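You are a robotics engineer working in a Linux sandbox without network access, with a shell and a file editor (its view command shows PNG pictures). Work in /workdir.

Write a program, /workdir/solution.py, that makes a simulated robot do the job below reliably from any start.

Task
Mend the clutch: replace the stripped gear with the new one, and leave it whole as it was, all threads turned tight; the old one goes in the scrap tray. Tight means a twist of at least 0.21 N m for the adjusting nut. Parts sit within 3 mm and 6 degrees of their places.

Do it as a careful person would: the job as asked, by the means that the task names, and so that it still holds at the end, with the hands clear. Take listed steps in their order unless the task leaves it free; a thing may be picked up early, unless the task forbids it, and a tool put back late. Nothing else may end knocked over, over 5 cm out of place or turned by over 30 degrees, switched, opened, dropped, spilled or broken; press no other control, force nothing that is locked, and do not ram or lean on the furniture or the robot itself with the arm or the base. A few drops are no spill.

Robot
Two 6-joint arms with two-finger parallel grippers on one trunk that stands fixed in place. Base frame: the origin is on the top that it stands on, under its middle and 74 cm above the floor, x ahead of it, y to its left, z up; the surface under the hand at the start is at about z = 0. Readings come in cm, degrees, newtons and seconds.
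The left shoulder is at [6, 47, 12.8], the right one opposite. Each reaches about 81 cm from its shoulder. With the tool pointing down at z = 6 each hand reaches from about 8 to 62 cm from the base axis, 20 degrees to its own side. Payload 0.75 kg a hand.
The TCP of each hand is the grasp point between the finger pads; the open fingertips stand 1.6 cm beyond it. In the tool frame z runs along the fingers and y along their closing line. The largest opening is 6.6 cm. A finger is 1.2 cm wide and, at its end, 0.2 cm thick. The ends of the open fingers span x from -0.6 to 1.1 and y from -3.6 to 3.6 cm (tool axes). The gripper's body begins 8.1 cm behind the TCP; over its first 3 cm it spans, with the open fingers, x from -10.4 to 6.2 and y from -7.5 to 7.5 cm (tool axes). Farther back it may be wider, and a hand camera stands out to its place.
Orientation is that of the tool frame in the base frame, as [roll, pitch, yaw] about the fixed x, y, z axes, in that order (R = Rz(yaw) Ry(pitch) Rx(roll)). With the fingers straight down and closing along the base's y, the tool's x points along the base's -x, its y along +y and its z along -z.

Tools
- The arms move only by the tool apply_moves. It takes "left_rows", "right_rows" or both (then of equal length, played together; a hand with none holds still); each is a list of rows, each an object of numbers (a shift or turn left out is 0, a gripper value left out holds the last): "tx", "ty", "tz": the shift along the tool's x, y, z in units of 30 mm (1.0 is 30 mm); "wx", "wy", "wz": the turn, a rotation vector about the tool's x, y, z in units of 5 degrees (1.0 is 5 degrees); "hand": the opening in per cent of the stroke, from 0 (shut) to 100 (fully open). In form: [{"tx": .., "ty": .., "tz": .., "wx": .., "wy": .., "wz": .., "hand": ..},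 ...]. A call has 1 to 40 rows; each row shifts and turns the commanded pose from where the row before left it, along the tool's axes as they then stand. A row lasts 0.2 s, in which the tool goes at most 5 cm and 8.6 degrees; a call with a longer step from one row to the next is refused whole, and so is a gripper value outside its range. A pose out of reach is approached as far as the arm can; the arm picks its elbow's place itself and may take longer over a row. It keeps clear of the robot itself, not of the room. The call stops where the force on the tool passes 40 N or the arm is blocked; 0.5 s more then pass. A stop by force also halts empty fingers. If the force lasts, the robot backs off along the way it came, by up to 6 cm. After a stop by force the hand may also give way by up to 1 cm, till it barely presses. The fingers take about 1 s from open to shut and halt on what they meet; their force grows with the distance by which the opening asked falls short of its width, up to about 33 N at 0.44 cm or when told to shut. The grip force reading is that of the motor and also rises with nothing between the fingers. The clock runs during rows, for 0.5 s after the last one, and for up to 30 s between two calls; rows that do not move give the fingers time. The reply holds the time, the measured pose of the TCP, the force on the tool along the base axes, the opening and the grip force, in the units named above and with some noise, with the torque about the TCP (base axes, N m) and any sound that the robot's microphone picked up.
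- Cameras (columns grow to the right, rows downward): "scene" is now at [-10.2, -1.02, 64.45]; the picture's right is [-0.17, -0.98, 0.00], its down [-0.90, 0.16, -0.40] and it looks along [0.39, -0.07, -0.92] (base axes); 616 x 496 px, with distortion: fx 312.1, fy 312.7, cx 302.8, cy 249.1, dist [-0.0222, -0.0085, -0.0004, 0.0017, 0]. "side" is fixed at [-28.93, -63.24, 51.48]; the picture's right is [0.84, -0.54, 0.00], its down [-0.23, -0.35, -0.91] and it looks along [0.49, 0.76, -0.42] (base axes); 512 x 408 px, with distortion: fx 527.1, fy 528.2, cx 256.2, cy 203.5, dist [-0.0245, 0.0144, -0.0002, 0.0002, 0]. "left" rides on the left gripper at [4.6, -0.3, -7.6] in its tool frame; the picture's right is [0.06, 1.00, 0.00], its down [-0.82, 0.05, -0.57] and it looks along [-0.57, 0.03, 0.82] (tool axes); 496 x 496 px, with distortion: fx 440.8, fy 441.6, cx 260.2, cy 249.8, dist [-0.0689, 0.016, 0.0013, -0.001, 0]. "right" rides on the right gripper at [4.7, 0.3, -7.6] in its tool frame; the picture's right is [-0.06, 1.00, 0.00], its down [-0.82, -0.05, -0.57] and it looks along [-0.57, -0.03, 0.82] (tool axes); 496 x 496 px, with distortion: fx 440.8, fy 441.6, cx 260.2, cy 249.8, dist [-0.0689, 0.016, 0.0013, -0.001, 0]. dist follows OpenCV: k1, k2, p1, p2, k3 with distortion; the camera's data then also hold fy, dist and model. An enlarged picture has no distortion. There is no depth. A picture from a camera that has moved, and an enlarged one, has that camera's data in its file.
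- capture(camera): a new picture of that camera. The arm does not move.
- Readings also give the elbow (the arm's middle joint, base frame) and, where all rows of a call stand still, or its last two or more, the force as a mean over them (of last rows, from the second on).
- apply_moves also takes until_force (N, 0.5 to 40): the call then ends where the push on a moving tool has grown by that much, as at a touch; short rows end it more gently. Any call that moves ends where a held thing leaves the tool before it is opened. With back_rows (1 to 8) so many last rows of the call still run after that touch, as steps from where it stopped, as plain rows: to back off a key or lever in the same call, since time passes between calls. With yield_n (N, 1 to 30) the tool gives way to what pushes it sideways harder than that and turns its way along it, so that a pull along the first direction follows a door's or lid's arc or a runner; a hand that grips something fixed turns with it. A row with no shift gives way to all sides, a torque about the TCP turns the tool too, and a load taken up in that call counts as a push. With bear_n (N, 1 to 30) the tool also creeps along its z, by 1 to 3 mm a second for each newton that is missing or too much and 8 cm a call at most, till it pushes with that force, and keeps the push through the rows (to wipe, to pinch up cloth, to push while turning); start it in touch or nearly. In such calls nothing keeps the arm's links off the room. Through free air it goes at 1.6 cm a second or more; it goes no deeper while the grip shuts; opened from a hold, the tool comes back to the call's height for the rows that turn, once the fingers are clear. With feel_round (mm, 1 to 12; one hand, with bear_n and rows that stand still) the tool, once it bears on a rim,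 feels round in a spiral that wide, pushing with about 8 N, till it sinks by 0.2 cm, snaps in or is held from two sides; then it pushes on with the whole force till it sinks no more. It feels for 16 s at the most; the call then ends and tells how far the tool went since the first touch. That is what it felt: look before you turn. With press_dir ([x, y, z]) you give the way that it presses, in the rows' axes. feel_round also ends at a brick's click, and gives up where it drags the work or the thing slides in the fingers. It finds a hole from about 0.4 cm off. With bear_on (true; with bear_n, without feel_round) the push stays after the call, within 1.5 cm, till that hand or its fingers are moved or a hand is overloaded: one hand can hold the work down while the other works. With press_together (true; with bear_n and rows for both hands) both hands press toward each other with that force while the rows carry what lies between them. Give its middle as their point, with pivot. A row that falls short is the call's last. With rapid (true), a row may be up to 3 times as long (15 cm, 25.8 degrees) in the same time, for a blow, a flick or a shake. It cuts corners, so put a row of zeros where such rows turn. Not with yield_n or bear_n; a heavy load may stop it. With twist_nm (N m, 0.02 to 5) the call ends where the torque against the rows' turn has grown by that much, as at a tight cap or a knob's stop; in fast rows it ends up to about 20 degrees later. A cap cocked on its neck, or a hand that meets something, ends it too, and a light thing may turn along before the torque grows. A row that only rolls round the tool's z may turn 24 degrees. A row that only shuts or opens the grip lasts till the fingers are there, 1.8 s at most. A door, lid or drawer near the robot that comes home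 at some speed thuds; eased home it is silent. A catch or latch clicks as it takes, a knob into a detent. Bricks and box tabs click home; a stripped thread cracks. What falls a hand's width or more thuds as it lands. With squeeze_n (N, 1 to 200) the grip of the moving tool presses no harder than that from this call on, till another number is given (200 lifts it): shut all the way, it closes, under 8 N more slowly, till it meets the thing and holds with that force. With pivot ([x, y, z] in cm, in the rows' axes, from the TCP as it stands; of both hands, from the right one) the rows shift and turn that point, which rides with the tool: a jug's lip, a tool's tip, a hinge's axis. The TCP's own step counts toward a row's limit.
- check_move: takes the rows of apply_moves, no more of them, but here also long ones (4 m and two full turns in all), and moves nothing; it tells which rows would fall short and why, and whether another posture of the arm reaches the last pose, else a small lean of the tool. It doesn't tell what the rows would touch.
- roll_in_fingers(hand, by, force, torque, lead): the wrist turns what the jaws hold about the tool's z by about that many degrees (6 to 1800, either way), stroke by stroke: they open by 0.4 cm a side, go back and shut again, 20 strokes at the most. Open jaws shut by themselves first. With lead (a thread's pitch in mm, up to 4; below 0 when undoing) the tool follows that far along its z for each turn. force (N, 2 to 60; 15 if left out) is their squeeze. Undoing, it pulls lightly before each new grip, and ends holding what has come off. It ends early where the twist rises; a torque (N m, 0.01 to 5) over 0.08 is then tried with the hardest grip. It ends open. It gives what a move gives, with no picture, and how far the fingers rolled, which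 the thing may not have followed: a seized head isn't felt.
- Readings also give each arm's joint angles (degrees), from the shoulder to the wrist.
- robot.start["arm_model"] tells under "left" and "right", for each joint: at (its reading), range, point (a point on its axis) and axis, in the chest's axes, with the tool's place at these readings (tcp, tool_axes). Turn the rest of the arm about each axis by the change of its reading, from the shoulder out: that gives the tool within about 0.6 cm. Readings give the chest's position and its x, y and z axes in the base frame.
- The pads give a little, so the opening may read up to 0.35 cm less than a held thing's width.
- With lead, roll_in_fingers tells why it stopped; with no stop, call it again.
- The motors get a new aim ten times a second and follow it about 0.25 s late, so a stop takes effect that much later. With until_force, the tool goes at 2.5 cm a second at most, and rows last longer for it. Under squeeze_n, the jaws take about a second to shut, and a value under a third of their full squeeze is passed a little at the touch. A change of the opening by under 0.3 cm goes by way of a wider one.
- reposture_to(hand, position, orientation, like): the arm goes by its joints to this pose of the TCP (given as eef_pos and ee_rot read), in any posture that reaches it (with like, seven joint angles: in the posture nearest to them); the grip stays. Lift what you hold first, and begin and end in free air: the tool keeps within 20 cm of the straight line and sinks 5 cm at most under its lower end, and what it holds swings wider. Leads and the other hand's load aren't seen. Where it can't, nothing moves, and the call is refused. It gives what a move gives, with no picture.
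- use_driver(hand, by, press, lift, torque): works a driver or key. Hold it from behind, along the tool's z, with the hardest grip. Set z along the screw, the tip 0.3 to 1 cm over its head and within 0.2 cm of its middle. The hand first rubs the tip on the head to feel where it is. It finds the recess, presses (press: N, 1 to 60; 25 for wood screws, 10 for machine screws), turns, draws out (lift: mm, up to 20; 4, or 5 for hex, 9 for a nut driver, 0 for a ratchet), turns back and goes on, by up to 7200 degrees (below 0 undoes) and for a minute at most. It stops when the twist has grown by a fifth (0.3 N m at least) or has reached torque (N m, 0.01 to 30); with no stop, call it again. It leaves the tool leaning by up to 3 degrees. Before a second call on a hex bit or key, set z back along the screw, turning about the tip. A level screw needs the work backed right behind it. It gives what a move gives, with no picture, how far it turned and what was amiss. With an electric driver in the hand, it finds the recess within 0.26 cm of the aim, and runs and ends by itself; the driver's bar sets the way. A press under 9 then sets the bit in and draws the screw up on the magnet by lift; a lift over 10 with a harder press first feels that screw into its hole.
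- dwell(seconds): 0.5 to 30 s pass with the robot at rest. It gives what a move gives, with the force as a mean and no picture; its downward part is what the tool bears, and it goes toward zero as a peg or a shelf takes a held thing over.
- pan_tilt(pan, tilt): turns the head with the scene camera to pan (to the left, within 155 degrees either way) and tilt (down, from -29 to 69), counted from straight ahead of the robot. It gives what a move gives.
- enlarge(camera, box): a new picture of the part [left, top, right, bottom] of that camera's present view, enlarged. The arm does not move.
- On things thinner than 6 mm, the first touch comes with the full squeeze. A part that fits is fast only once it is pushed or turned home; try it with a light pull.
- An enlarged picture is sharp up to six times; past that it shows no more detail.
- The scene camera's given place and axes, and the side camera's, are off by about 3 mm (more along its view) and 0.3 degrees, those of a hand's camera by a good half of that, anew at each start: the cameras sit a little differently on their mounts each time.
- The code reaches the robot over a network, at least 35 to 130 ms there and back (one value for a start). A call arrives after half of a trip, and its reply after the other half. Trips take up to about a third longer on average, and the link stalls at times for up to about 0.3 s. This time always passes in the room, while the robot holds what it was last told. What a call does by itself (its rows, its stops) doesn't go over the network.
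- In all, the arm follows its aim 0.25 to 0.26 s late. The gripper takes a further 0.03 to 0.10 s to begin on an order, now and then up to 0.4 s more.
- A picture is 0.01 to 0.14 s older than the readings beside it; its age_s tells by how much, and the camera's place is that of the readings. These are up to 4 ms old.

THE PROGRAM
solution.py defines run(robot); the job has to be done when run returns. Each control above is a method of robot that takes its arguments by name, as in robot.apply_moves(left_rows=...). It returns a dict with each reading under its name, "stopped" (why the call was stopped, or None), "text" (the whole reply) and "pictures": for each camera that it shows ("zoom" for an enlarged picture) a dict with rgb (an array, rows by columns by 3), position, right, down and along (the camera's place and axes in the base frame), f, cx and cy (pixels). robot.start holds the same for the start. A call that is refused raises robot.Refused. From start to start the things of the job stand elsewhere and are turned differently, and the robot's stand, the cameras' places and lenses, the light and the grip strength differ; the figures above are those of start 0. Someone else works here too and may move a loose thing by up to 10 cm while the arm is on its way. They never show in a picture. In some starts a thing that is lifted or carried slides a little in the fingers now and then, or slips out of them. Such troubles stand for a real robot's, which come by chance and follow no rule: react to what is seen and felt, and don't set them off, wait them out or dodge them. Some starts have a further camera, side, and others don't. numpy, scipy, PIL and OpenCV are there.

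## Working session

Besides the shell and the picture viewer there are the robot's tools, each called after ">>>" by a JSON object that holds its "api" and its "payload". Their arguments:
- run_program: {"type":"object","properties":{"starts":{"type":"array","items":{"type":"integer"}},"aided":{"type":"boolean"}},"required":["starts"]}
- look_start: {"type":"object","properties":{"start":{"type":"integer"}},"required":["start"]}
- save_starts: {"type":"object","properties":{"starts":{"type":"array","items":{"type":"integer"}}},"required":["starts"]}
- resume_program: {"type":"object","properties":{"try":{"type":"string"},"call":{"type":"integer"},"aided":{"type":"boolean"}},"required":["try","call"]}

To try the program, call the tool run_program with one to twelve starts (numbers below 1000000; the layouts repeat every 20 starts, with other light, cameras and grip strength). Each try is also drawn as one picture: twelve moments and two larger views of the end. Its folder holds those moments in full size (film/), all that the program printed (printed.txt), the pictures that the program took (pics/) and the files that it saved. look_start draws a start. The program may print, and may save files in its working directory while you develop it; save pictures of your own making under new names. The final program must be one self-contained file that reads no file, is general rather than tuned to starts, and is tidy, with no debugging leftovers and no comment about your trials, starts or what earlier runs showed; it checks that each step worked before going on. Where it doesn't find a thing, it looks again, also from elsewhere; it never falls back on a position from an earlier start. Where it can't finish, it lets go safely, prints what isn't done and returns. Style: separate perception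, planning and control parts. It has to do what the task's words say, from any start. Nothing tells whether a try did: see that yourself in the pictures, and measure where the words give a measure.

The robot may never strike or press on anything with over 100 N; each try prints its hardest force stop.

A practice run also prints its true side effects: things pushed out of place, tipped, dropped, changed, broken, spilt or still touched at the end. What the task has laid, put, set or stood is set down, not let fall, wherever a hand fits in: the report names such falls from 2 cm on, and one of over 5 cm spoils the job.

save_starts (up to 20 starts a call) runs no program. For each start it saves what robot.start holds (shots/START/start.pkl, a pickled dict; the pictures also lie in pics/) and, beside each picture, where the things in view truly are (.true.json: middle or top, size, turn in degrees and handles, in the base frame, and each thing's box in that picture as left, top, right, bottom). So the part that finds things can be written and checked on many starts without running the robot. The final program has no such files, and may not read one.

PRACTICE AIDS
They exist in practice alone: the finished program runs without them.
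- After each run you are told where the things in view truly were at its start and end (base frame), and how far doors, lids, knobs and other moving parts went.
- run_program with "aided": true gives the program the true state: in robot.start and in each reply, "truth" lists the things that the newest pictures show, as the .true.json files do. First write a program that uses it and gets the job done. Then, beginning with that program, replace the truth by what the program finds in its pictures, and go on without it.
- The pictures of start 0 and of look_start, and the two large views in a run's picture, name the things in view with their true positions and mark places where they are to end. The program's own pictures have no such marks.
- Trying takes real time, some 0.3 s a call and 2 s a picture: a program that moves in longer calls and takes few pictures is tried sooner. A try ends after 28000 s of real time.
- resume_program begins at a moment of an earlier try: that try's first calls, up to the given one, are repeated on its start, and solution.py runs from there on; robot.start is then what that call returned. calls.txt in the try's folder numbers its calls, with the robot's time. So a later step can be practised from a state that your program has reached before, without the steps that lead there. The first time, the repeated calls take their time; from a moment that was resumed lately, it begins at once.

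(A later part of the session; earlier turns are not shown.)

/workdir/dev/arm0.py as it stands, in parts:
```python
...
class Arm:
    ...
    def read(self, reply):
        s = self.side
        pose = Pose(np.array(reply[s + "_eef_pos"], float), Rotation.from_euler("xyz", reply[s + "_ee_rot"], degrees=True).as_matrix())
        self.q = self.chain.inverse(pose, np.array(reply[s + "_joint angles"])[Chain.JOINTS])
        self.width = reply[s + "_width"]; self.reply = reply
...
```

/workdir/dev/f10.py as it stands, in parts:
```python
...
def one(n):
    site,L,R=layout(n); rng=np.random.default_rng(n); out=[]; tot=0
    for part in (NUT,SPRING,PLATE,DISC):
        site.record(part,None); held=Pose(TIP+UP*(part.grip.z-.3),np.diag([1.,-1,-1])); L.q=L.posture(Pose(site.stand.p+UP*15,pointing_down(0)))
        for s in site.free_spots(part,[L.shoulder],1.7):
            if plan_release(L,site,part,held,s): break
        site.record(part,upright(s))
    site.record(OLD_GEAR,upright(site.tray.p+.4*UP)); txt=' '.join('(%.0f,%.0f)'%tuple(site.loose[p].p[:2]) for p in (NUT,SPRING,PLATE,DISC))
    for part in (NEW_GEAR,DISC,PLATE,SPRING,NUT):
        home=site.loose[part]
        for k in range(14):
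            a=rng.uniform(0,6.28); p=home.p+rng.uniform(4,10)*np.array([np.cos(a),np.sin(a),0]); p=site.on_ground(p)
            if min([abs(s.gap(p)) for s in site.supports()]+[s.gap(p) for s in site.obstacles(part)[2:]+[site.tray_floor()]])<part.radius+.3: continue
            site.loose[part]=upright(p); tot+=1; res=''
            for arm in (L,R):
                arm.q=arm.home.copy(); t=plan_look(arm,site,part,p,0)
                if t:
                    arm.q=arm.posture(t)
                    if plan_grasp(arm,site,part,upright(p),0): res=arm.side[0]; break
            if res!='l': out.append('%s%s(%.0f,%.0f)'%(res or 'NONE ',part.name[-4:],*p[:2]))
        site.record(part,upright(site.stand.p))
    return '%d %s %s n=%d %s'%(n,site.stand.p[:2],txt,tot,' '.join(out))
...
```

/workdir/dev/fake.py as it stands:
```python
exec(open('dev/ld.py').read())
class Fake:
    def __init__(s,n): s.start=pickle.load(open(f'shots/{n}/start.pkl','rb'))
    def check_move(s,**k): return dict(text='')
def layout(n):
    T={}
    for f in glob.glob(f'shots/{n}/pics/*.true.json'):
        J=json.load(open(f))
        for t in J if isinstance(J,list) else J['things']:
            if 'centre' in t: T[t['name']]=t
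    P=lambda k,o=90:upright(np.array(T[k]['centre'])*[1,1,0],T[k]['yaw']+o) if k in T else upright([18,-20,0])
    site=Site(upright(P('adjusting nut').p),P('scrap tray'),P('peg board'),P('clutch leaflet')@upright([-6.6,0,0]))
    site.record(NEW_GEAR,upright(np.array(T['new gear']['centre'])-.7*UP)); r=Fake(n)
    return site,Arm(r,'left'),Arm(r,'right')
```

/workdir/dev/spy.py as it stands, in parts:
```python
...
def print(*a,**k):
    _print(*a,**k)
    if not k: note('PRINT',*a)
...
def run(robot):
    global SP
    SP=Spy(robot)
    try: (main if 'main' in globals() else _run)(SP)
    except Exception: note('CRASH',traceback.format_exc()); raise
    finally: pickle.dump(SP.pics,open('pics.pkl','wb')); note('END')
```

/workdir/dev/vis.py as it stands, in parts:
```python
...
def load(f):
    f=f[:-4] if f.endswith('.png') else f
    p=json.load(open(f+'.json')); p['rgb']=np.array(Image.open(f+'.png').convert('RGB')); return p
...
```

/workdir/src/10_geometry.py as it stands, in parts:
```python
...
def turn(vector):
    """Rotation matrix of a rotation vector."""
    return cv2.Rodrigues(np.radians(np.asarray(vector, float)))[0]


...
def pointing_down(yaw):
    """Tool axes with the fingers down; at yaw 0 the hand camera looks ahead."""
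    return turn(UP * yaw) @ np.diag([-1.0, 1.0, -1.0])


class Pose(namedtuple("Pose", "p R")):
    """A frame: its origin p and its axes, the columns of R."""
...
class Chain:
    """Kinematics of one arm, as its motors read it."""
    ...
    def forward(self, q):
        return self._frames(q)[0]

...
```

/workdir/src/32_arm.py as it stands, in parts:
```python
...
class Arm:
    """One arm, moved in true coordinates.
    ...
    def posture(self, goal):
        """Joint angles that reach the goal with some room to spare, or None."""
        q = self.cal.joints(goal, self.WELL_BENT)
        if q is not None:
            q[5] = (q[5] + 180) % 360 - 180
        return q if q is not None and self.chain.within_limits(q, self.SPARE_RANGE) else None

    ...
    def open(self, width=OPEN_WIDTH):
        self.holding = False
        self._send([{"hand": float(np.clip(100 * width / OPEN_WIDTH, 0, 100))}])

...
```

```bash
cd /workdir && sed -i 's/arm.home.copy()/Arm.WELL_BENT.copy()/' dev/f10.py; cat > dev/s4.py <<'E'
import pickle,glob,numpy as np,sys
src=''.join(open(f).read() for f in sorted(glob.glob('src/*.py'))); exec(src)
np.set_printoptions(precision=1,suppress=True,linewidth=160)
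class R: pass
A=[];low=[];M=[]
for f in sorted(glob.glob('shots/*/start.pkl')):
    n=int(f.split('/')[1]); r=R(); r.start=pickle.load(open(f,'rb'))
    for side in ('left','right'):
        a=Arm(r,side); A.append(np.r_[a.read_pose.p,a.q]); M.append(a.cal.given_mount.p*[1,a.inward,1])
        if a.q[2]<24: low.append((round(a.q[2],1),n,side,r.start[side+'_joint angles'][3],a.read_pose.p.round(0).tolist()))
A=np.array(A); print(A.min(0),A.max(0)); print(np.ptp(M,axis=0)*100)
for l in sorted(low): print(l)
# seeds: same postures from WELL_BENT as from a start posture?
r.start=pickle.load(open('shots/4/start.pkl','rb')); rng=np.random.default_rng(0)
for side in ('left','right'):
    a=Arm(r,side); home=a.q.copy(); c=[0,0,0,0]
    for k in range(500):
        p=np.array([rng.uniform(5,42),-a.inward*rng.uniform(-15,40),rng.uniform(1,20)])
        g=Pose(p,turn(np.r_[rng.normal(0,20,2)*(k%2),0])@pointing_down(rng.uniform(-180,180)))
        q1=a.posture(g); a.WELL_BENT=home; q0=a.posture(g); del a.WELL_BENT
        c[(q1 is None)+2*(q0 is None)]+=1
    print(side,'both ok, only old ok, only new ok, none',c)
E
python dev/s4.py
```

```text
[ 26.7 -47.   25.3  -0.1 -19.3  11.4  -0.2  94.8  -0.2] [ 42.1  41.6  35.1  63.2  46.3  97.4   0.2 125.7  63.1]
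[26.3 25.2 13.5]
(np.float64(11.4), 202, 'right', 11.4, [29.0, -2.0, 25.0])
(np.float64(12.2), 753, 'left', 12.2, [29.0, 3.0, 28.0])
(np.float64(13.0), 600, 'right', 14.1, [35.0, -5.0, 25.0])
(np.float64(13.2), 902, 'right', 11.4, [29.0, -2.0, 25.0])
(np.float64(13.8), 666, 'right', 11.5, [29.0, -3.0, 27.0])
(np.float64(14.4), 633, 'left', 14.0, [29.0, 2.0, 26.0])
(np.float64(15.1), 13, 'left', 13.1, [29.0, 4.0, 28.0])
(np.float64(17.0), 918, 'right', 16.2, [35.0, -5.0, 26.0])
(np.float64(17.9), 613, 'left', 18.8, [35.0, 5.0, 26.0])
(np.float64(18.0), 637, 'right', 17.7, [35.0, -5.0, 25.0])
(np.float64(18.2), 606, 'right', 16.7, [29.0, -2.0, 25.0])
(np.float64(22.6), 702, 'right', 22.8, [35.0, -6.0, 25.0])
(np.float64(22.9), 937, 'right', 22.6, [35.0, -6.0, 25.0])
(np.float64(23.7), 17, 'right', 22.8, [29.0, -2.0, 25.0])
(np.float64(23.9), 920, 'right', 23.5, [35.0, -6.0, 25.0])
left both ok, only old ok, only new ok, none [376, 0, 0, 124]
right both ok, only old ok, only new ok, none [387, 0, 0, 113]
```

>>> {"api": "run_program", "payload": {"starts": [202,753,600,902,666,633,613,637,606,702,212,213]}}

```text
start 202: the program ran to its end; ended at 1188 s after 635 calls; force stops 0; side effects: none; picture: runs/046_start202/film.png
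truly, at the start (base frame, cm): new gear middle [18.4, 13.0, 2.1], turned -120.0 degrees; friction disc middle [14.5, 7.0, 7.6], turned -90.0 degrees; pressure plate middle [14.5, 7.0, 8.5], turned -90.0 degrees; clutch spring middle [14.5, 7.0, 10.1], turned -90.0 degrees; adjusting nut middle [14.5, 7.0, 11.8], turned -90.0 degrees; stripped gear middle [14.5, 7.0, 6.7], turned -90.0 degrees; scrap tray top [14.1, -14.8, 0.4], turned -120.0 degrees; clutch leaflet middle [39.5, -1.2, 13.3], turned -86.0 degrees; gearbox stand middle [14.5, 7.0, 6.1], turned -90.0 degrees; peg board middle [14.9, 29.9, 1.1], turned -87.0 degrees; scrap tray middle [14.1, -14.8, 1.4], turned -120.0 degrees
truly, at the end (base frame, cm): new gear middle [14.5, 6.9, 6.7], turned -135.0 degrees; friction disc middle [14.5, 6.9, 7.6], turned -99.0 degrees; pressure plate middle [14.5, 6.9, 8.5], turned -92.0 degrees; clutch spring middle [14.5, 6.9, 10.1], turned -92.0 degrees; adjusting nut middle [14.5, 7.0, 11.8], turned 158.0 degrees; stripped gear middle [13.4, -14.3, 1.1], turned -90.0 degrees; scrap tray top [14.1, -14.8, 0.4], turned -120.0 degrees; peg board middle [14.9, 29.9, 1.1], turned -87.0 degrees; scrap tray middle [14.1, -14.8, 1.4], turned -120.0 degrees
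The clutch is mended, its nut is tight and the stripped gear is in the tray.

start 753: the program ran to its end; ended at 1156 s after 634 calls; force stops 0; side effects: none; picture: runs/046_start753/film.png
truly, at the start (base frame, cm): new gear middle [16.2, 3.4, 2.1], turned 73.0 degrees; friction disc middle [19.5, -3.0, 7.6], turned -90.0 degrees; pressure plate middle [19.5, -3.0, 8.5], turned -90.0 degrees; clutch spring middle [19.5, -3.0, 10.1], turned -90.0 degrees; adjusting nut middle [19.5, -3.0, 11.8], turned -90.0 degrees; stripped gear middle [19.5, -3.0, 6.7], turned -90.0 degrees; scrap tray top [18.6, -23.0, 0.4], turned -86.0 degrees; clutch leaflet middle [45.3, 0.7, 13.3], turned -93.0 degrees; gearbox stand middle [19.5, -3.0, 6.1], turned -90.0 degrees; scrap tray middle [18.6, -23.0, 1.4], turned -86.0 degrees; peg board middle [20.4, 18.8, 1.1], turned -92.0 degrees
truly, at the end (base frame, cm): new gear middle [19.4, -1.7, 6.7], turned 104.0 degrees; friction disc middle [19.4, -1.7, 7.6], turned -87.0 degrees; pressure plate middle [19.4, -1.8, 8.5], turned -88.0 degrees; clutch spring middle [19.4, -1.8, 10.1], turned -89.0 degrees; adjusting nut middle [19.4, -1.7, 11.8], turned 18.0 degrees; stripped gear middle [18.9, -22.8, 1.1], turned -83.0 degrees; scrap tray top [18.6, -23.0, 0.4], turned -86.0 degrees; scrap tray middle [18.6, -23.0, 1.4], turned -86.0 degrees; peg board middle [20.4, 18.8, 1.1], turned -92.0 degrees
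The clutch is mended, its nut is tight and the stripped gear is in the tray.

start 600: the program ran to its end; ended at 1278 s after 705 calls; force stops 0; side effects: none; picture: runs/046_start600/film.png
truly, at the start (base frame, cm): new gear middle [23.1, 5.1, 0.7], turned -68.0 degrees; friction disc middle [14.5, 7.0, 7.6], turned -90.0 degrees; pressure plate middle [14.5, 7.0, 8.5], turned -90.0 degrees; clutch spring middle [14.5, 7.0, 10.1], turned -90.0 degrees; adjusting nut middle [14.5, 7.0, 11.8], turned -90.0 degrees; stripped gear middle [14.5, 7.0, 6.7], turned -90.0 degrees; scrap tray top [18.7, -18.3, 0.4], turned -112.0 degrees; clutch leaflet middle [40.0, 8.9, 13.3], turned -89.0 degrees; peg board middle [18.8, 29.9, 1.1], turned -93.0 degrees; gearbox stand middle [14.5, 7.0, 6.1], turned -90.0 degrees; scrap tray middle [18.7, -18.3, 1.4], turned -112.0 degrees
truly, at the end (base frame, cm): new gear middle [14.5, 7.0, 6.7], turned -68.0 degrees; friction disc middle [14.5, 7.0, 7.6], turned -91.0 degrees; pressure plate middle [14.5, 7.0, 8.5], turned -91.0 degrees; clutch spring middle [14.4, 7.0, 10.1], turned -92.0 degrees; adjusting nut middle [14.5, 7.0, 11.8], turned -107.0 degrees; stripped gear middle [18.9, -17.8, 1.1], turned -90.0 degrees; scrap tray top [18.7, -18.3, 0.4], turned -112.0 degrees; peg board middle [18.8, 29.9, 1.1], turned -93.0 degrees; scrap tray middle [18.7, -18.3, 1.4], turned -112.0 degrees; clutch leaflet middle [40.0, 8.9, 13.3], turned -89.0 degrees
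adjusting nut: it has to be gripped anew
The clutch is mended, its nut is tight and the stripped gear is in the tray.

start 902: the program ran to its end; ended at 1161 s after 641 calls; force stops 0; side effects: none; picture: runs/046_start902/film.png
truly, at the start (base frame, cm): new gear middle [18.4, 13.0, 2.1], turned -120.0 degrees; friction disc middle [14.5, 7.0, 7.6], turned -90.0 degrees; pressure plate middle [14.5, 7.0, 8.5], turned -90.0 degrees; clutch spring middle [14.5, 7.0, 10.1], turned -90.0 degrees; adjusting nut middle [14.5, 7.0, 11.8], turned -90.0 degrees; stripped gear middle [14.5, 7.0, 6.7], turned -90.0 degrees; scrap tray top [14.1, -14.8, 0.4], turned -120.0 degrees; clutch leaflet middle [39.4, -1.3, 13.3], turned -86.0 degrees; gearbox stand middle [14.5, 7.0, 6.1], turned -90.0 degrees; scrap tray middle [14.1, -14.8, 1.4], turned -120.0 degrees; peg board middle [14.9, 29.9, 1.1], turned -87.0 degrees
truly, at the end (base frame, cm): new gear middle [14.5, 6.9, 6.7], turned -136.0 degrees; friction disc middle [14.5, 6.9, 7.6], turned -90.0 degrees; pressure plate middle [14.5, 6.9, 8.5], turned -90.0 degrees; clutch spring middle [14.5, 6.8, 10.1], turned -90.0 degrees; adjusting nut middle [14.5, 7.0, 11.8], turned 38.0 degrees; stripped gear middle [13.5, -14.4, 1.1], turned -89.0 degrees; scrap tray top [14.1, -14.8, 0.4], turned -120.0 degrees; peg board middle [14.9, 29.9, 1.1], turned -87.0 degrees; scrap tray middle [14.1, -14.8, 1.4], turned -120.0 degrees
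The clutch is mended, its nut is tight and the stripped gear is in the tray.

start 666: the program ran to its end; ended at 1143 s after 603 calls; force stops 0; side effects: none; picture: runs/046_start666/film.png
truly, at the start (base frame, cm): new gear middle [21.7, 9.9, 1.2], turned 121.0 degrees; friction disc middle [14.5, 7.0, 7.6], turned -90.0 degrees; pressure plate middle [14.5, 7.0, 8.5], turned -90.0 degrees; clutch spring middle [14.5, 7.0, 10.1], turned -90.0 degrees; adjusting nut middle [14.5, 7.0, 11.8], turned -90.0 degrees; stripped gear middle [14.5, 7.0, 6.7], turned -90.0 degrees; scrap tray top [12.0, -12.9, 0.4], turned -66.0 degrees; clutch leaflet middle [41.8, 4.0, 13.3], turned -89.0 degrees; gearbox stand middle [14.5, 7.0, 6.1], turned -90.0 degrees; scrap tray middle [12.0, -12.9, 1.4], turned -66.0 degrees; peg board middle [15.3, 29.3, 1.1], turned -75.0 degrees
truly, at the end (base frame, cm): new gear middle [14.6, 7.2, 6.7], turned 149.0 degrees; friction disc middle [14.5, 7.2, 7.6], turned -90.0 degrees; pressure plate middle [14.6, 7.2, 8.5], turned -90.0 degrees; clutch spring middle [14.6, 7.2, 10.1], turned -65.0 degrees; adjusting nut middle [14.6, 7.2, 11.8], turned 105.0 degrees; stripped gear middle [12.2, -12.7, 1.1], turned -88.0 degrees; scrap tray top [12.0, -12.9, 0.4], turned -66.0 degrees; peg board middle [15.3, 29.3, 1.1], turned -75.0 degrees; scrap tray middle [12.0, -12.9, 1.4], turned -66.0 degrees
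The clutch is mended, its nut is tight and the stripped gear is in the tray.

start 633: the program ran to its end; ended at 1156 s after 638 calls; force stops 0; side effects: none; picture: runs/046_start633/film.png
truly, at the start (base frame, cm): new gear middle [16.2, 3.4, 2.1], turned 73.0 degrees; friction disc middle [19.5, -3.0, 7.6], turned -90.0 degrees; pressure plate middle [19.5, -3.0, 8.5], turned -90.0 degrees; clutch spring middle [19.5, -3.0, 10.1], turned -90.0 degrees; adjusting nut middle [19.5, -3.0, 11.8], turned -90.0 degrees; stripped gear middle [19.5, -3.0, 6.7], turned -90.0 degrees; scrap tray top [18.6, -23.0, 0.4], turned -86.0 degrees; clutch leaflet middle [45.3, 0.7, 13.3], turned -93.0 degrees; gearbox stand middle [19.5, -3.0, 6.1], turned -90.0 degrees; scrap tray middle [18.6, -23.0, 1.4], turned -86.0 degrees; peg board middle [20.4, 18.8, 1.1], turned -92.0 degrees
truly, at the end (base frame, cm): new gear middle [19.5, -3.0, 6.7], turned -2.0 degrees; friction disc middle [19.5, -2.9, 7.6], turned -91.0 degrees; pressure plate middle [19.5, -3.0, 8.5], turned -91.0 degrees; clutch spring middle [19.4, -3.1, 10.1], turned -91.0 degrees; adjusting nut middle [19.5, -3.0, 11.8], turned 161.0 degrees; stripped gear middle [18.8, -22.8, 1.1], turned -90.0 degrees; scrap tray top [18.6, -23.0, 0.4], turned -86.0 degrees; scrap tray middle [18.6, -23.0, 1.4], turned -86.0 degrees; peg board middle [20.4, 18.8, 1.1], turned -92.0 degrees
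The clutch is mended, its nut is tight and the stripped gear is in the tray.

start 613: the program ran to its end; ended at 1199 s after 646 calls; force stops 0; side effects: none; picture: runs/046_start613/film.png
truly, at the start (base frame, cm): new gear middle [16.2, 3.4, 2.1], turned 73.0 degrees; friction disc middle [19.5, -3.0, 7.6], turned -90.0 degrees; pressure plate middle [19.5, -3.0, 8.5], turned -90.0 degrees; clutch spring middle [19.5, -3.0, 10.1], turned -90.0 degrees; adjusting nut middle [19.5, -3.0, 11.8], turned -90.0 degrees; stripped gear middle [19.5, -3.0, 6.7], turned -90.0 degrees; scrap tray top [18.6, -23.0, 0.4], turned -86.0 degrees; clutch leaflet middle [45.3, 0.7, 13.3], turned -93.0 degrees; gearbox stand middle [19.5, -3.0, 6.1], turned -90.0 degrees; scrap tray middle [18.6, -23.0, 1.4], turned -86.0 degrees; peg board middle [20.4, 18.8, 1.1], turned -92.0 degrees
truly, at the end (base frame, cm): new gear middle [19.5, -3.0, 6.7], turned -2.0 degrees; friction disc middle [19.5, -3.1, 7.6], turned -90.0 degrees; pressure plate middle [19.5, -3.1, 8.5], turned -92.0 degrees; clutch spring middle [19.5, -3.1, 10.1], turned -91.0 degrees; adjusting nut middle [19.5, -3.0, 11.8], turned 60.0 degrees; stripped gear middle [18.9, -23.0, 1.1], turned -90.0 degrees; scrap tray top [18.6, -23.0, 0.4], turned -86.0 degrees; scrap tray middle [18.6, -23.0, 1.4], turned -86.0 degrees; peg board middle [20.4, 18.8, 1.1], turned -92.0 degrees
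The clutch is mended, its nut is tight and the stripped gear is in the tray.

start 637: the program ran to its end; ended at 1127 s after 609 calls; force stops 0; side effects: none; picture: runs/046_start637/film.png
truly, at the start (base frame, cm): new gear middle [15.1, 12.3, 2.1], turned 30.0 degrees; friction disc middle [14.5, 7.0, 7.6], turned -90.0 degrees; pressure plate middle [14.5, 7.0, 8.5], turned -90.0 degrees; clutch spring middle [14.5, 7.0, 10.1], turned -90.0 degrees; adjusting nut middle [14.5, 7.0, 11.8], turned -90.0 degrees; stripped gear middle [14.5, 7.0, 6.7], turned -90.0 degrees; scrap tray top [13.5, -13.7, 0.4], turned -94.0 degrees; clutch leaflet middle [40.1, 10.9, 13.3], turned -93.0 degrees; peg board middle [17.0, 28.3, 1.1], turned -100.0 degrees; gearbox stand middle [14.5, 7.0, 6.1], turned -90.0 degrees; scrap tray middle [13.5, -13.7, 1.4], turned -94.0 degrees
truly, at the end (base frame, cm): new gear middle [14.5, 7.0, 6.7], turned -15.0 degrees; friction disc middle [14.4, 7.0, 7.6], turned -105.0 degrees; pressure plate middle [14.4, 7.0, 8.5], turned -96.0 degrees; clutch spring middle [14.5, 7.1, 10.1], turned -92.0 degrees; adjusting nut middle [14.4, 7.0, 11.8], turned -163.0 degrees; stripped gear middle [13.8, -13.2, 1.1], turned -94.0 degrees; scrap tray top [13.5, -13.7, 0.4], turned -94.0 degrees; peg board middle [17.0, 28.3, 1.1], turned -100.0 degrees; clutch leaflet middle [40.1, 10.9, 13.3], turned -93.0 degrees; scrap tray middle [13.5, -13.7, 1.4], turned -94.0 degrees
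The clutch is mended, its nut is tight and the stripped gear is in the tray.

start 606: the program ran to its end; ended at 1207 s after 643 calls; force stops 0; side effects: none; picture: runs/046_start606/film.png
truly, at the start (base frame, cm): new gear middle [21.7, 9.9, 1.2], turned 121.0 degrees; friction disc middle [14.5, 7.0, 7.6], turned -90.0 degrees; pressure plate middle [14.5, 7.0, 8.5], turned -90.0 degrees; clutch spring middle [14.5, 7.0, 10.1], turned -90.0 degrees; adjusting nut middle [14.5, 7.0, 11.8], turned -90.0 degrees; stripped gear middle [14.5, 7.0, 6.7], turned -90.0 degrees; scrap tray top [12.0, -12.9, 0.4], turned -66.0 degrees; clutch leaflet middle [41.8, 4.0, 13.3], turned -89.0 degrees; gearbox stand middle [14.5, 7.0, 6.1], turned -90.0 degrees; scrap tray middle [12.0, -12.9, 1.4], turned -66.0 degrees; peg board middle [15.3, 29.3, 1.1], turned -75.0 degrees
truly, at the end (base frame, cm): new gear middle [14.5, 6.9, 6.7], turned 166.0 degrees; friction disc middle [14.4, 6.8, 7.6], turned -60.0 degrees; pressure plate middle [14.4, 6.8, 8.5], turned -90.0 degrees; clutch spring middle [14.5, 6.9, 10.1], turned -91.0 degrees; adjusting nut middle [14.5, 6.9, 11.8], turned 149.0 degrees; stripped gear middle [11.8, -12.5, 1.1], turned -89.0 degrees; scrap tray top [12.0, -12.9, 0.4], turned -66.0 degrees; peg board middle [15.3, 29.3, 1.1], turned -75.0 degrees; clutch leaflet middle [41.8, 4.0, 13.3], turned -89.0 degrees; scrap tray middle [12.0, -12.9, 1.4], turned -66.0 degrees
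stripped gear: the fingers did not get round it
The clutch is mended, its nut is tight and the stripped gear is in the tray.

start 702: the program ran to its end; ended at 1106 s after 599 calls; force stops 0; side effects: none; picture: runs/046_start702/film.png
truly, at the start (base frame, cm): new gear middle [18.4, 13.0, 2.1], turned -120.0 degrees; friction disc middle [14.5, 7.0, 7.6], turned -90.0 degrees; pressure plate middle [14.5, 7.0, 8.5], turned -90.0 degrees; clutch spring middle [14.5, 7.0, 10.1], turned -90.0 degrees; adjusting nut middle [14.5, 7.0, 11.8], turned -90.0 degrees; stripped gear middle [14.5, 7.0, 6.7], turned -90.0 degrees; scrap tray top [14.1, -14.8, 0.4], turned -120.0 degrees; clutch leaflet middle [39.4, -1.3, 13.3], turned -86.0 degrees; scrap tray middle [14.1, -14.8, 1.4], turned -120.0 degrees; gearbox stand middle [14.5, 7.0, 6.1], turned -90.0 degrees; peg board middle [14.9, 29.9, 1.1], turned -87.0 degrees
truly, at the end (base frame, cm): new gear middle [14.5, 7.1, 6.7], turned -135.0 degrees; friction disc middle [14.5, 7.1, 7.6], turned -81.0 degrees; pressure plate middle [14.5, 7.1, 8.5], turned -90.0 degrees; clutch spring middle [14.5, 7.1, 10.1], turned -90.0 degrees; adjusting nut middle [14.5, 7.1, 11.8], turned -54.0 degrees; stripped gear middle [13.5, -14.3, 1.1], turned -89.0 degrees; scrap tray top [14.1, -14.8, 0.4], turned -120.0 degrees; peg board middle [14.9, 29.9, 1.1], turned -87.0 degrees; scrap tray middle [14.1, -14.8, 1.4], turned -120.0 degrees
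The clutch is mended, its nut is tight and the stripped gear is in the tray.

start 212: the program ran to its end; ended at 1171 s after 620 calls; force stops 0; side effects: none; picture: runs/046_start212/film.png
truly, at the start (base frame, cm): new gear middle [31.3, 11.2, 1.5], turned 36.0 degrees; friction disc middle [24.5, 7.0, 7.6], turned -90.0 degrees; pressure plate middle [24.5, 7.0, 8.5], turned -90.0 degrees; clutch spring middle [24.5, 7.0, 10.1], turned -90.0 degrees; adjusting nut middle [24.5, 7.0, 11.8], turned -90.0 degrees; stripped gear middle [24.5, 7.0, 6.7], turned -90.0 degrees; scrap tray top [25.5, -18.2, 0.4], turned -97.0 degrees; clutch leaflet middle [49.4, 5.3, 13.3], turned -91.0 degrees; peg board middle [28.4, 27.0, 1.1], turned -91.0 degrees; gearbox stand middle [24.5, 7.0, 6.1], turned -90.0 degrees; scrap tray middle [25.5, -18.2, 1.4], turned -97.0 degrees
truly, at the end (base frame, cm): new gear middle [24.8, 7.4, 6.7], turned 93.0 degrees; friction disc middle [24.8, 7.4, 7.6], turned -102.0 degrees; pressure plate middle [24.8, 7.4, 8.5], turned -87.0 degrees; clutch spring middle [24.8, 7.4, 10.1], turned -86.0 degrees; adjusting nut middle [24.8, 7.5, 11.8], turned 167.0 degrees; stripped gear middle [25.6, -17.9, 1.1], turned -120.0 degrees; scrap tray top [25.5, -18.2, 0.4], turned -96.0 degrees; peg board middle [28.4, 27.0, 1.1], turned -91.0 degrees; scrap tray middle [25.5, -18.2, 1.4], turned -96.0 degrees; gearbox stand middle [24.8, 7.5, 6.1], turned -87.0 degrees
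The clutch is mended, its nut is tight and the stripped gear is in the tray.

start 213: the program ran to its end; ended at 1192 s after 651 calls; force stops 0; side effects: none; picture: runs/046_start213/film.png
truly, at the start (base frame, cm): new gear middle [16.2, 3.4, 2.1], turned 73.0 degrees; friction disc middle [19.5, -3.0, 7.6], turned -90.0 degrees; pressure plate middle [19.5, -3.0, 8.5], turned -90.0 degrees; clutch spring middle [19.5, -3.0, 10.1], turned -90.0 degrees; adjusting nut middle [19.5, -3.0, 11.8], turned -90.0 degrees; stripped gear middle [19.5, -3.0, 6.7], turned -90.0 degrees; scrap tray top [18.6, -23.0, 0.4], turned -86.0 degrees; clutch leaflet middle [45.3, 0.7, 13.3], turned -93.0 degrees; gearbox stand middle [19.5, -3.0, 6.1], turned -90.0 degrees; scrap tray middle [18.6, -23.0, 1.4], turned -86.0 degrees; peg board middle [20.4, 18.8, 1.1], turned -92.0 degrees
truly, at the end (base frame, cm): new gear middle [20.6, -1.5, 6.7], turned 115.0 degrees; friction disc middle [20.6, -1.4, 7.6], turned 86.0 degrees; pressure plate middle [20.6, -1.5, 8.5], turned -78.0 degrees; clutch spring middle [20.6, -1.3, 10.1], turned -79.0 degrees; adjusting nut middle [20.6, -1.4, 11.8], turned -133.0 degrees; stripped gear middle [18.9, -23.0, 1.1], turned -80.0 degrees; scrap tray top [18.6, -23.0, 0.4], turned -86.0 degrees; scrap tray middle [18.6, -23.0, 1.4], turned -86.0 degrees; peg board middle [20.4, 18.8, 1.1], turned -92.0 degrees
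The clutch is mended, its nut is tight and the stripped gear is in the tray.
```

```bash
cd /workdir; cat dev/g4.py | head -40; python dev/g4.py 'runs/046*' | cut -c1-220; grep -n -B62 "gripped anew" runs/046_start600/log.txt | cut -c1-190
```

```text
import glob,re,sys,numpy as np
def vec(l,k=0): return np.array([float(x) for x in re.findall(r'\[([^]]*)\]',l)[k].replace(',',' ').split()])
for f in sorted(glob.glob('runs/'+sys.argv[1]+'/log.txt')):
    L=open(f).read().split('\n'); mode=''; pecks=[]; lag=0; F=0; seats=[]; none=0; strokes=0; w=[]
    for l in L:
        m=re.search(r' (TAKE|PARK|MOUNT|SCRAP|TIGHTEN|UNSCREW) ',l)
        if m:
            mode=m.group(1)
            if mode=='MOUNT': pecks.append(0)
        if mode=='MOUNT' and ' nudge ' in l and vec(l,3)[2]<-0.5: pecks[-1]+=1
        if ' touch ' in l: lag=max(lag,abs(vec(l,3)[2]))
        if ' F [' in l: F=max(F,np.linalg.norm(vec(l,2)))
        if mode in('MOUNT','TIGHTEN') and 'on_shaft' in l and '[' in l: seats.append('%.2f'%vec(l)[2])
        if ' see ' in l and '[' not in l: none+=1
        if mode=='TIGHTEN' and 'roll 180 ' in l and 'w 2.' in l: strokes+=1
        if 'WRING' in l: w.append(l.split()[3][:4])
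    print(f[5:-8].replace('start',''),''.join(map(str,pecks)),'lag %.2f F %.0f'%(lag,F),*seats,'none',none,'str',strokes,*w)
192- 363   701   see approach spring [ 9.89 17.97 -0.  ] lean [-0.02  0.01] moved [ 0.01 -0.05 -0.  ] None
193- 368   710     shut [10.26 17.91  2.23] lean [-0.33 -0.01] q6 91 F [0.5 0.4 0.4] Tz -0.01 w 1.38 33.0
194- 369   712     touch [10.3  17.75  3.93] lean [-0.22 -0.39] q6 91 F [ 0.4 -0.5 -1.8] Tz -0.02 w 1.38 miss [ 0.04 -0.16  0.2 ]
195- 369   712 MOUNT spring
196- 372   717   see see_held spring [11.8   6.99 14.29] lean [-0.24 -0.05] moved [ 0.04 -0.02 -0.  ] None
197- 375   722   see see_held spring [14.41  6.97 13.44] lean [0.35 0.03] moved [-0. -0. -0.] None
198- 378   728     nudge [14.77  6.85 13.94] lean [-0.69  0.68] q6 85 F [-0.1  0.7 -0.1] Tz 0.02 w 1.38 [-0.   -0.   -1.02]
199- 379   730     touch [14.81  6.84 12.6 ] lean [-0.87  0.77] q6 85 F [-0.2 -0.7 -1.3] Tz -0.02 w 1.38 miss [ 0.04 -0.    0.06]
200- 380   732     touch [14.82  6.95 11.37] lean [-0.7   0.48] q6 85 F [ 0.3 -1.   4. ] Tz 0.01 w 1.38 miss [0.05 0.1  0.22]
201- 385   741   see on_shaft spring [14.46  6.97  9.1 ] lean [-0.  0.] moved [-0.07  0.01  0.  ] None
202- 385   741 TAKE adjusting nut
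203- 388   748   spot adjusting nut 1.79 [23.   12.46  0.  ] None
204- 388   748   loose adjusting nut [22.99 12.46  0.  ] axis [-0.  0.  1.] None
205- 391   753   see approach adjusting nut [22.87 12.41  0.33] lean [ 0.92 -0.  ] moved [-0.13 -0.05  0.33] None
206- 396   761     shut [23.2  12.38  2.32] lean [-0.87 -0.63] q6 71 F [-0.5  0.7 -0.9] Tz 0.01 w 2.62 32.8
207- 397   763     touch [23.26 12.34  3.81] lean [-0.81 -0.95] q6 71 F [ 0.8 -2.1 -0.7] Tz 0.01 w 2.62 miss [ 0.06 -0.04 -0.01]
208- 397   763 MOUNT adjusting nut
209- 400   769   see see_held adjusting nut [11.71  6.72 14.38] lean [-0.01 -0.92] moved [ 0.03 -0.02 -0.01] None
210- 403   774   see see_held adjusting nut [14.51  7.03 13.4 ] lean [-0.04 -0.2 ] moved [ 0.01  0.   -0.01] None
211- 405   778     nudge [14.79  6.95 14.05] lean [0.06 0.25] q6 85 F [-1.2  7.7 -1.2] Tz 0.01 w 2.62 [-0.   -0.   -1.21]
212- 406   780     nudge [14.79  6.89 14.47] lean [ 0.22 -0.53] q6 85 F [ 1.5 -5.7  0.9] Tz -0.01 w 2.62 [0.  0.  0.6]
213- 407   780   see see_held adjusting nut [14.5   6.88 12.47] lean [-0.22 -0.21] moved [ 0.01  0.   -0.01] None
214- 413   789     settle 6 [-0.   -0.04 -0.07]
215- 414   791     nudge [14.8   6.95 14.03] lean [0.18 0.06] q6 85 F [0.4 1.1 2.8] Tz -0.02 w 2.62 [-0.   -0.   -1.17]
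216- 415   793     nudge [14.82  6.93 14.52] lean [ 0.43 -0.62] q6 85 F [ 0.1 -3.1 -0.4] Tz 0.0 w 2.62 [0.  0.  0.6]
217- 416   793   see see_held adjusting nut [14.52  6.9  12.5 ] lean [-0.41 -0.09] moved [ 0.01 -0.   -0.01] None
218- 418   797     nudge [14.82  6.92 14.03] lean [0.48 0.08] q6 85 F [-2.   2.2  2.5] Tz 0.01 w 2.62 [-0.   -0.   -0.97]
219- 419   799     nudge [14.82  6.97 14.55] lean [ 0.61 -0.51] q6 85 F [ 0.3  1.6 -2.1] Tz 0.0 w 2.62 [0.  0.  0.6]
220- 420   799   see see_held adjusting nut [14.57  6.96 12.54] lean [-0.66 -0.17] moved [ 0.    0.   -0.01] None
221- 425   807     nudge [14.78  6.93 14.04] lean [0.56 0.29] q6 85 F [0.3 0.7 3.8] Tz -0.06 w 2.62 [-0.  -0.  -1.1]
222- 426   809     nudge [14.72  6.85 14.49] lean [ 0.72 -0.6 ] q6 85 F [ 0.8 -1.7 -0.2] Tz 0.0 w 2.62 [0.  0.  0.6]
223- 427   809   see see_held adjusting nut [14.46  6.88 12.45] lean [-0.63 -0.11] moved [ 0.01 -0.01 -0.01] None
224- 432   818     nudge [14.78  6.94 14.04] lean [0.66 0.3 ] q6 86 F [ 1.7 -1.2  4.8] Tz 0.0 w 2.62 [-0.   -0.   -1.07]
225- 433   820     nudge [14.72  7.05 14.47] lean [ 0.58 -0.11] q6 85 F [-0.2  2.8 -2.3] Tz -0.01 w 2.62 [0.  0.  0.6]
226- 434   820   see see_held adjusting nut [14.51  7.05 12.44] lean [-0.59 -0.61] moved [ 0.01  0.   -0.01] None
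227- 436   824     nudge [14.79  6.93 14.03] lean [0.46 0.28] q6 85 F [0.4 1.6 6.8] Tz 0.0 w 2.62 [-0.   -0.   -1.09]
228- 437   826     nudge [14.77  7.   14.41] lean [ 0.49 -0.12] q6 85 F [ 1.2 -4.3  0.3] Tz 0.03 w 2.62 [0.  0.  0.6]
229- 438   826   see see_held adjusting nut [14.51  6.98 12.36] lean [-0.53 -0.58] moved [ 0.    0.   -0.01] None
230- 444   835     settle 6 [-0.01 -0.02  0.09]
231- 445   837     nudge [14.75  6.95 14.05] lean [0.86 0.31] q6 86 F [-1.5  2.6 -3.5] Tz -0.06 w 2.62 [-0.   -0.   -1.01]
232- 446   839     nudge [14.78  6.97 14.61] lean [ 1.11 -0.47] q6 86 F [-0.1 -0.2  0.3] Tz 0.04 w 2.62 [0.  0.  0.6]
233- 447   839   see see_held adjusting nut [14.56  6.95 12.55] lean [-1.12 -0.26] moved [ 0.   -0.   -0.01] None
234- 451   846     nudge [14.61  6.78 14.4 ] lean [ 0.62 -0.5 ] q6 86 F [0.2 1.9 8.2] Tz 0.04 w 2.62 [-0.   -0.   -1.04]
235- 452   848     nudge [14.6   6.8  14.77] lean [ 0.75 -0.99] q6 86 F [ 1.6 -4.7  0.9] Tz -0.02 w 2.62 [0.  0.  0.6]
236- 453   848   see see_held adjusting nut [14.37  6.76 12.68] lean [-0.76  0.3 ] moved [ 0.01 -0.   -0.01] None
237- 457   855     nudge [14.85  6.86 14.29] lean [ 0.1  -0.24] q6 85 F [-1.7  4.5  2.6] Tz -0.02 w 2.62 [-0.   -0.   -1.07]
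238- 458   857     nudge [14.85  6.84 14.83] lean [ 0.27 -1.12] q6 86 F [ 1.7 -5.7  0.9] Tz 0.0 w 2.62 [0.  0.  0.6]
239- 459   857   see see_held adjusting nut [14.6   6.84 12.79] lean [-0.26  0.41] moved [ 0.    0.   -0.01] None
240- 464   864     settle 5 [ 0.02  0.01 -0.09]
241- 465   866     nudge [14.58  7.09 14.39] lean [ 0.02 -0.44] q6 86 F [-1.1  2.6  5.8] Tz 0.01 w 2.62 [-0.   -0.   -1.19]
242- 466   868     nudge [14.56  7.11 15.03] lean [ 0.28 -1.32] q6 86 F [-0.4 -0.2 -0.2] Tz -0.02 w 2.62 [0.  0.  0.6]
243- 467   868   see see_held adjusting nut [14.32  7.04 12.96] lean [-0.24  0.64] moved [ 0.   -0.   -0.01] None
244- 471   876     nudge [15.07  6.87 14.38] lean [-0.22 -0.2 ] q6 85 F [0.2 1.1 8. ] Tz 0.04 w 2.62 [-0.   -0.   -1.11]
245- 472   878     nudge [15.05  6.84 14.89] lean [-0.15 -1.09] q6 85 F [ 1.4 -4.7  0.1] Tz 0.02 w 2.62 [0.  0.  0.6]
246- 473   878   see see_held adjusting nut [14.78  6.81 12.8 ] lean [0.15 0.45] moved [-0.    0.01 -0.  ] None
247- 478   886     settle 5 [0.05 0.01 0.02]
248- 479   888     nudge [14.37  6.93 14.41] lean [-0.1  -0.34] q6 86 F [-0.7  1.   7. ] Tz 0.02 w 2.62 [-0.   -0.   -1.08]
249- 480   890     nudge [14.42  6.97 15.01] lean [-0.04 -1.14] q6 86 F [ 0.7 -3.   0.7] Tz 0.02 w 2.62 [0.  0.  0.6]
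250- 480   890 PARK adjusting nut
251- 481   890   see see_held adjusting nut [14.17  6.91 12.92] lean [0.11 0.55] moved [ 0.01 -0.01 -0.01] None
252- 484   897   see see_held adjusting nut [23.03  7.14  1.61] lean [0.16 0.12] moved [-0.01 -0.    0.  ] None
253- 487   902     touch [23.3   7.16  2.33] lean [ 0.52 -0.67] q6 120 F [-0.6  1.7  3.5] Tz -0.01 w 2.62 miss [ 0.17 -0.02  0.38]
254: 490   907 PRINT adjusting nut: it has to be gripped anew
```

```bash
cd /workdir && grep -n -B14 -A12 "did not get round" runs/046_start606/log.txt | cut -c1-200; grep " cal " runs/046_start606/log.txt runs/046_start600/log.txt | cut -c1-200
```

```text
119- 223   434     touch [15.03  7.08 10.29] lean [-0.2   1.19] q6 78 F [ 1.2 -1.4 -1.3] Tz -0.01 w 4.48 miss [ 0.02 -0.01 -0.49]
120- 224   437     touch [15.01  7.06 12.17] lean [-0.09  1.19] q6 78 F [ 2.1 -3.7  0.2] Tz 0.03 w 4.48 miss [ 0.   -0.03 -0.41]
121- 225   439     touch [15.03  7.05 14.11] lean [0.03 0.79] q6 78 F [ 2.3 -3.8  1.3] Tz 0.01 w 4.48 miss [ 0.03 -0.03 -0.26]
122- 225   439 PARK friction disc
123- 226   439   see see_held friction disc [14.65  7.01 12.54] lean [-0.05 -0.38] moved [-0.03 -0.03  0.01] None
124- 229   446   see see_held friction disc [20.88 -4.41  1.31] lean [ 0.12 -0.3 ] moved [0.01 0.   0.01] None
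125- 232   451     touch [21.14 -4.58  1.68] lean [0.13 0.11] q6 59 F [0.  0.9 1.2] Tz -0.03 w 4.48 miss [0.29 0.01 0.28]
126- 238   459   spot friction disc 1.71 [20.79 -4.46 -0.  ] None
127- 238   459   loose friction disc [20.78 -4.46  0.01] axis [-0. -0.  1.] None
128- 238   459 TAKE stripped gear
129- 242   477   stand (array([14.63,  7.15,  0.  ]), np.float64(-0.4)) None
130- 242   477   see on_shaft stripped gear [14.62  7.16  6.  ] lean [-0.01 -0.01] moved [-0.01  0.01  0.  ] None
131- 245   485   see approach stripped gear [14.71  7.11  6.  ] lean [-0.02 -0.01] moved [ 0.08 -0.05 -0.  ] None
132- 252   498     settle 5 [0.02 0.06 0.67]
133: 252   498 PRINT stripped gear: the fingers did not get round it
134- 253   500     wait -0.04 6.59
135- 256   504 TAKE stripped gear
136- 257   509     touch [12.05  7.17 15.4 ] lean [-0.16 -0.84] q6 82 F [ 1.9 14.2  4.8] Tz 0.0 w 6.59 miss [-0.08  0.02 -1.1 ]
137- 258   509   see on_shaft stripped gear [14.62  7.15  6.  ] lean [ 0.   -0.01] moved [-0.03  0.02  0.  ] None
138- 261   516   see approach stripped gear [14.7   7.12  6.  ] lean [-0.   -0.02] moved [ 0.08 -0.02 -0.  ] None
139- 267   526     shut [14.89  7.06  8.03] lean [ 0.71 -0.21] q6 79 F [-0.4 -8.2  0.2] Tz 0.01 w 5.67 32.6
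140- 268   528     touch [14.88  7.06  9.06] lean [ 0.72 -0.41] q6 79 F [ 0.8 -0.7 -5.4] Tz 0.0 w 5.67 miss [-0.01  0.   -0.66]
141- 269   530     touch [14.87  7.12 11.13] lean [ 0.71 -0.41] q6 79 F [1.4 7.9 0.5] Tz 0.02 w 5.67 miss [-0.02  0.06 -0.29]
142- 270   532     touch [14.83  7.12 13.1 ] lean [ 0.6  -0.21] q6 79 F [0.8 5.8 0.5] Tz -0.04 w 5.67 miss [-0.06  0.06 -0.02]
143- 271   535     touch [14.84  6.97 14.99] lean [ 0.71 -0.21] q6 79 F [0.2 3.2 0.5] Tz -0.04 w 5.67 miss [-0.05 -0.09  0.17]
144- 271   535 SCRAP stripped gear
145- 272   535   see see_held stripped gear [14.65  7.04 12.93] lean [0.19 0.13] moved [0.04 0.01 0.  ] None
runs/046_start606/log.txt:   9    24 cal 5 True [-1.5  -0.43  0.13  1.35  2.19  1.42  0.06  0.19  0.16 -0.07  0.17 -0.06]
runs/046_start606/log.txt:  11    29 cal 4 True [-0.88 -0.79  0.69  1.43  2.11  1.96  0.68  0.29  0.09 -0.07  0.17 -0.06]
runs/046_start606/log.txt:  13    35 cal 5 True [-0.8  -0.38  0.5   1.44  2.02  2.11  0.71  0.15  0.27 -0.07  0.17 -0.06]
runs/046_start606/log.txt:  16    50 cal 5 True [ 0.81 -0.21 -0.08 -0.78 -1.87 -0.41 -0.12  0.36 -0.12  0.16  0.17 -0.03]
runs/046_start606/log.txt:  18    56 cal 4 True [ 0.86 -0.19  0.06 -0.6  -2.   -0.34 -0.01  0.37 -0.06  0.16  0.17 -0.03]
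runs/046_start606/log.txt:  20    61 cal 5 True [ 1.02 -0.3   0.16 -0.65 -1.93 -0.19  0.09  0.31 -0.06  0.16  0.17 -0.03]
runs/046_start600/log.txt:   9    24 cal 5 True [ 0.54  0.26 -0.16 -2.77 -0.82  3.05 -0.77  0.4  -0.03 -0.21  0.11 -0.23]
runs/046_start600/log.txt:  11    29 cal 4 True [ 0.37  0.1   0.67 -2.69 -1.47  2.93 -0.87  0.37  0.26 -0.21  0.11 -0.23]
runs/046_start600/log.txt:  13    34 cal 5 True [ 0.44  0.17  0.63 -2.68 -1.47  2.97 -0.83  0.34  0.29 -0.21  0.11 -0.23]
runs/046_start600/log.txt:  16    50 cal 3 True [ 0.45 -0.65  0.03  3.06  1.06 -5.76  1.52  0.57  0.07 -0.15  0.14  0.2 ]
runs/046_start600/log.txt:  18    55 cal 4 True [ 0.47 -1.02  0.84  3.26  0.82 -5.79  1.7   0.34  0.17 -0.15  0.14  0.2 ]
runs/046_start600/log.txt:  20    60 cal 5 True [ 1.11 -1.16  0.91  3.13  0.93 -5.13  2.02  0.27  0.12 -0.15  0.14  0.2 ]
runs/046_start600/log.txt:  22    64 cal 5 True [ 1.14 -1.18  0.86  3.07  0.93 -5.07  2.03  0.29  0.13 -0.15  0.14  0.2 ]
```

```bash
cd /workdir && cat > dev/g5.py <<'E'
import glob,re,sys,pickle,numpy as np
src=''.join(open(f).read() for f in sorted(glob.glob('src/*.py'))); exec(src)
np.set_printoptions(precision=2,suppress=True,linewidth=200)
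def vec(l,k=0): return np.array([float(x) for x in re.findall(r'\[([^]]*)\]',l)[k].replace(',',' ').split()])
s=pickle.load(open('shots/4/start.pkl','rb')); C={k:Chain(s,k) for k in('left','right')}
D={}
for f in sorted(sum((glob.glob('runs/'+g+'/log.txt') for g in sys.argv[1:]),[])):
    try: P=pickle.load(open(f[:-7]+'pics.pkl','rb'))
    except Exception as e: continue
    M={p['n']+1:p for p in P if p['kind']=='move'}
    mode=''
    for l in open(f).read().split('\n'):
        m=re.search(r' (TAKE|PARK|MOUNT|SCRAP|TIGHTEN|UNSCREW) (.*)',l)
        if m:
            mode=m.group(1)
            if mode=='MOUNT': cur=[]; D.setdefault(m.group(2),[]).append((f[5:-8],cur))
        if mode=='MOUNT' and ' nudge ' in l and vec(l,3)[2]<-0.5:
            p=M.get(int(l.split()[0]))
            if p: c=C[p['side']]; cur.append(11.5-vec(l,3)[2]+c.forward(p['q1']).p[2]-c.forward(p['q0']).p[2])
for k,v in D.items():
    print(k,len(v),np.percentile([c[-1] for _,c in v if c],[0,2,10,25,50,75,90,98,100]))
    for n,c in v:
        if len(c)>1: print('    ',n,np.array(c))
E
python dev/g5.py '03[14679]*' '046*' '027*'
```

```text
new gear 81 [11.13 11.19 11.34 11.42 11.49 11.6  11.7  11.77 11.88]
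     027_start40 [12.15 11.53]
     034_start100 [12.14 11.55]
     036_start120 [12.1  11.58]
     037_start134 [12.08 11.71]
     046_start613 [12.08 11.57]
     046_start637 [12.  11.7]
friction disc 81 [11.12 11.13 11.28 11.39 11.5  11.59 11.69 11.72 11.94]
     027_start44 [12.02 12.04 12.2  11.6 ]
pressure plate 92 [11.23 11.27 11.34 11.42 11.52 11.65 11.73 11.89 11.93]
     027_start45 [12.02 11.55]
     037_start123 [11.97 11.87]
     039_start138 [12.05 11.5 ]
     039_start144 [11.98 11.81]
spring 80 [11.23 11.27 11.36 11.4  11.49 11.56 11.65 11.75 11.9 ]
adjusting nut 92 [11.68 11.71 11.74 11.77 11.81 11.84 11.89 11.97 12.31]
     036_start101 [12.03 11.8 ]
     036_start116 [12.1  11.81]
     036_start121 [12.05 11.8 ]
     046_start600 [12.04 12.01 12.   12.01 11.99 11.97 11.97 12.32 12.2  12.3  12.29 12.31]
     046_start600 [12.   11.99 11.99 11.97]
```

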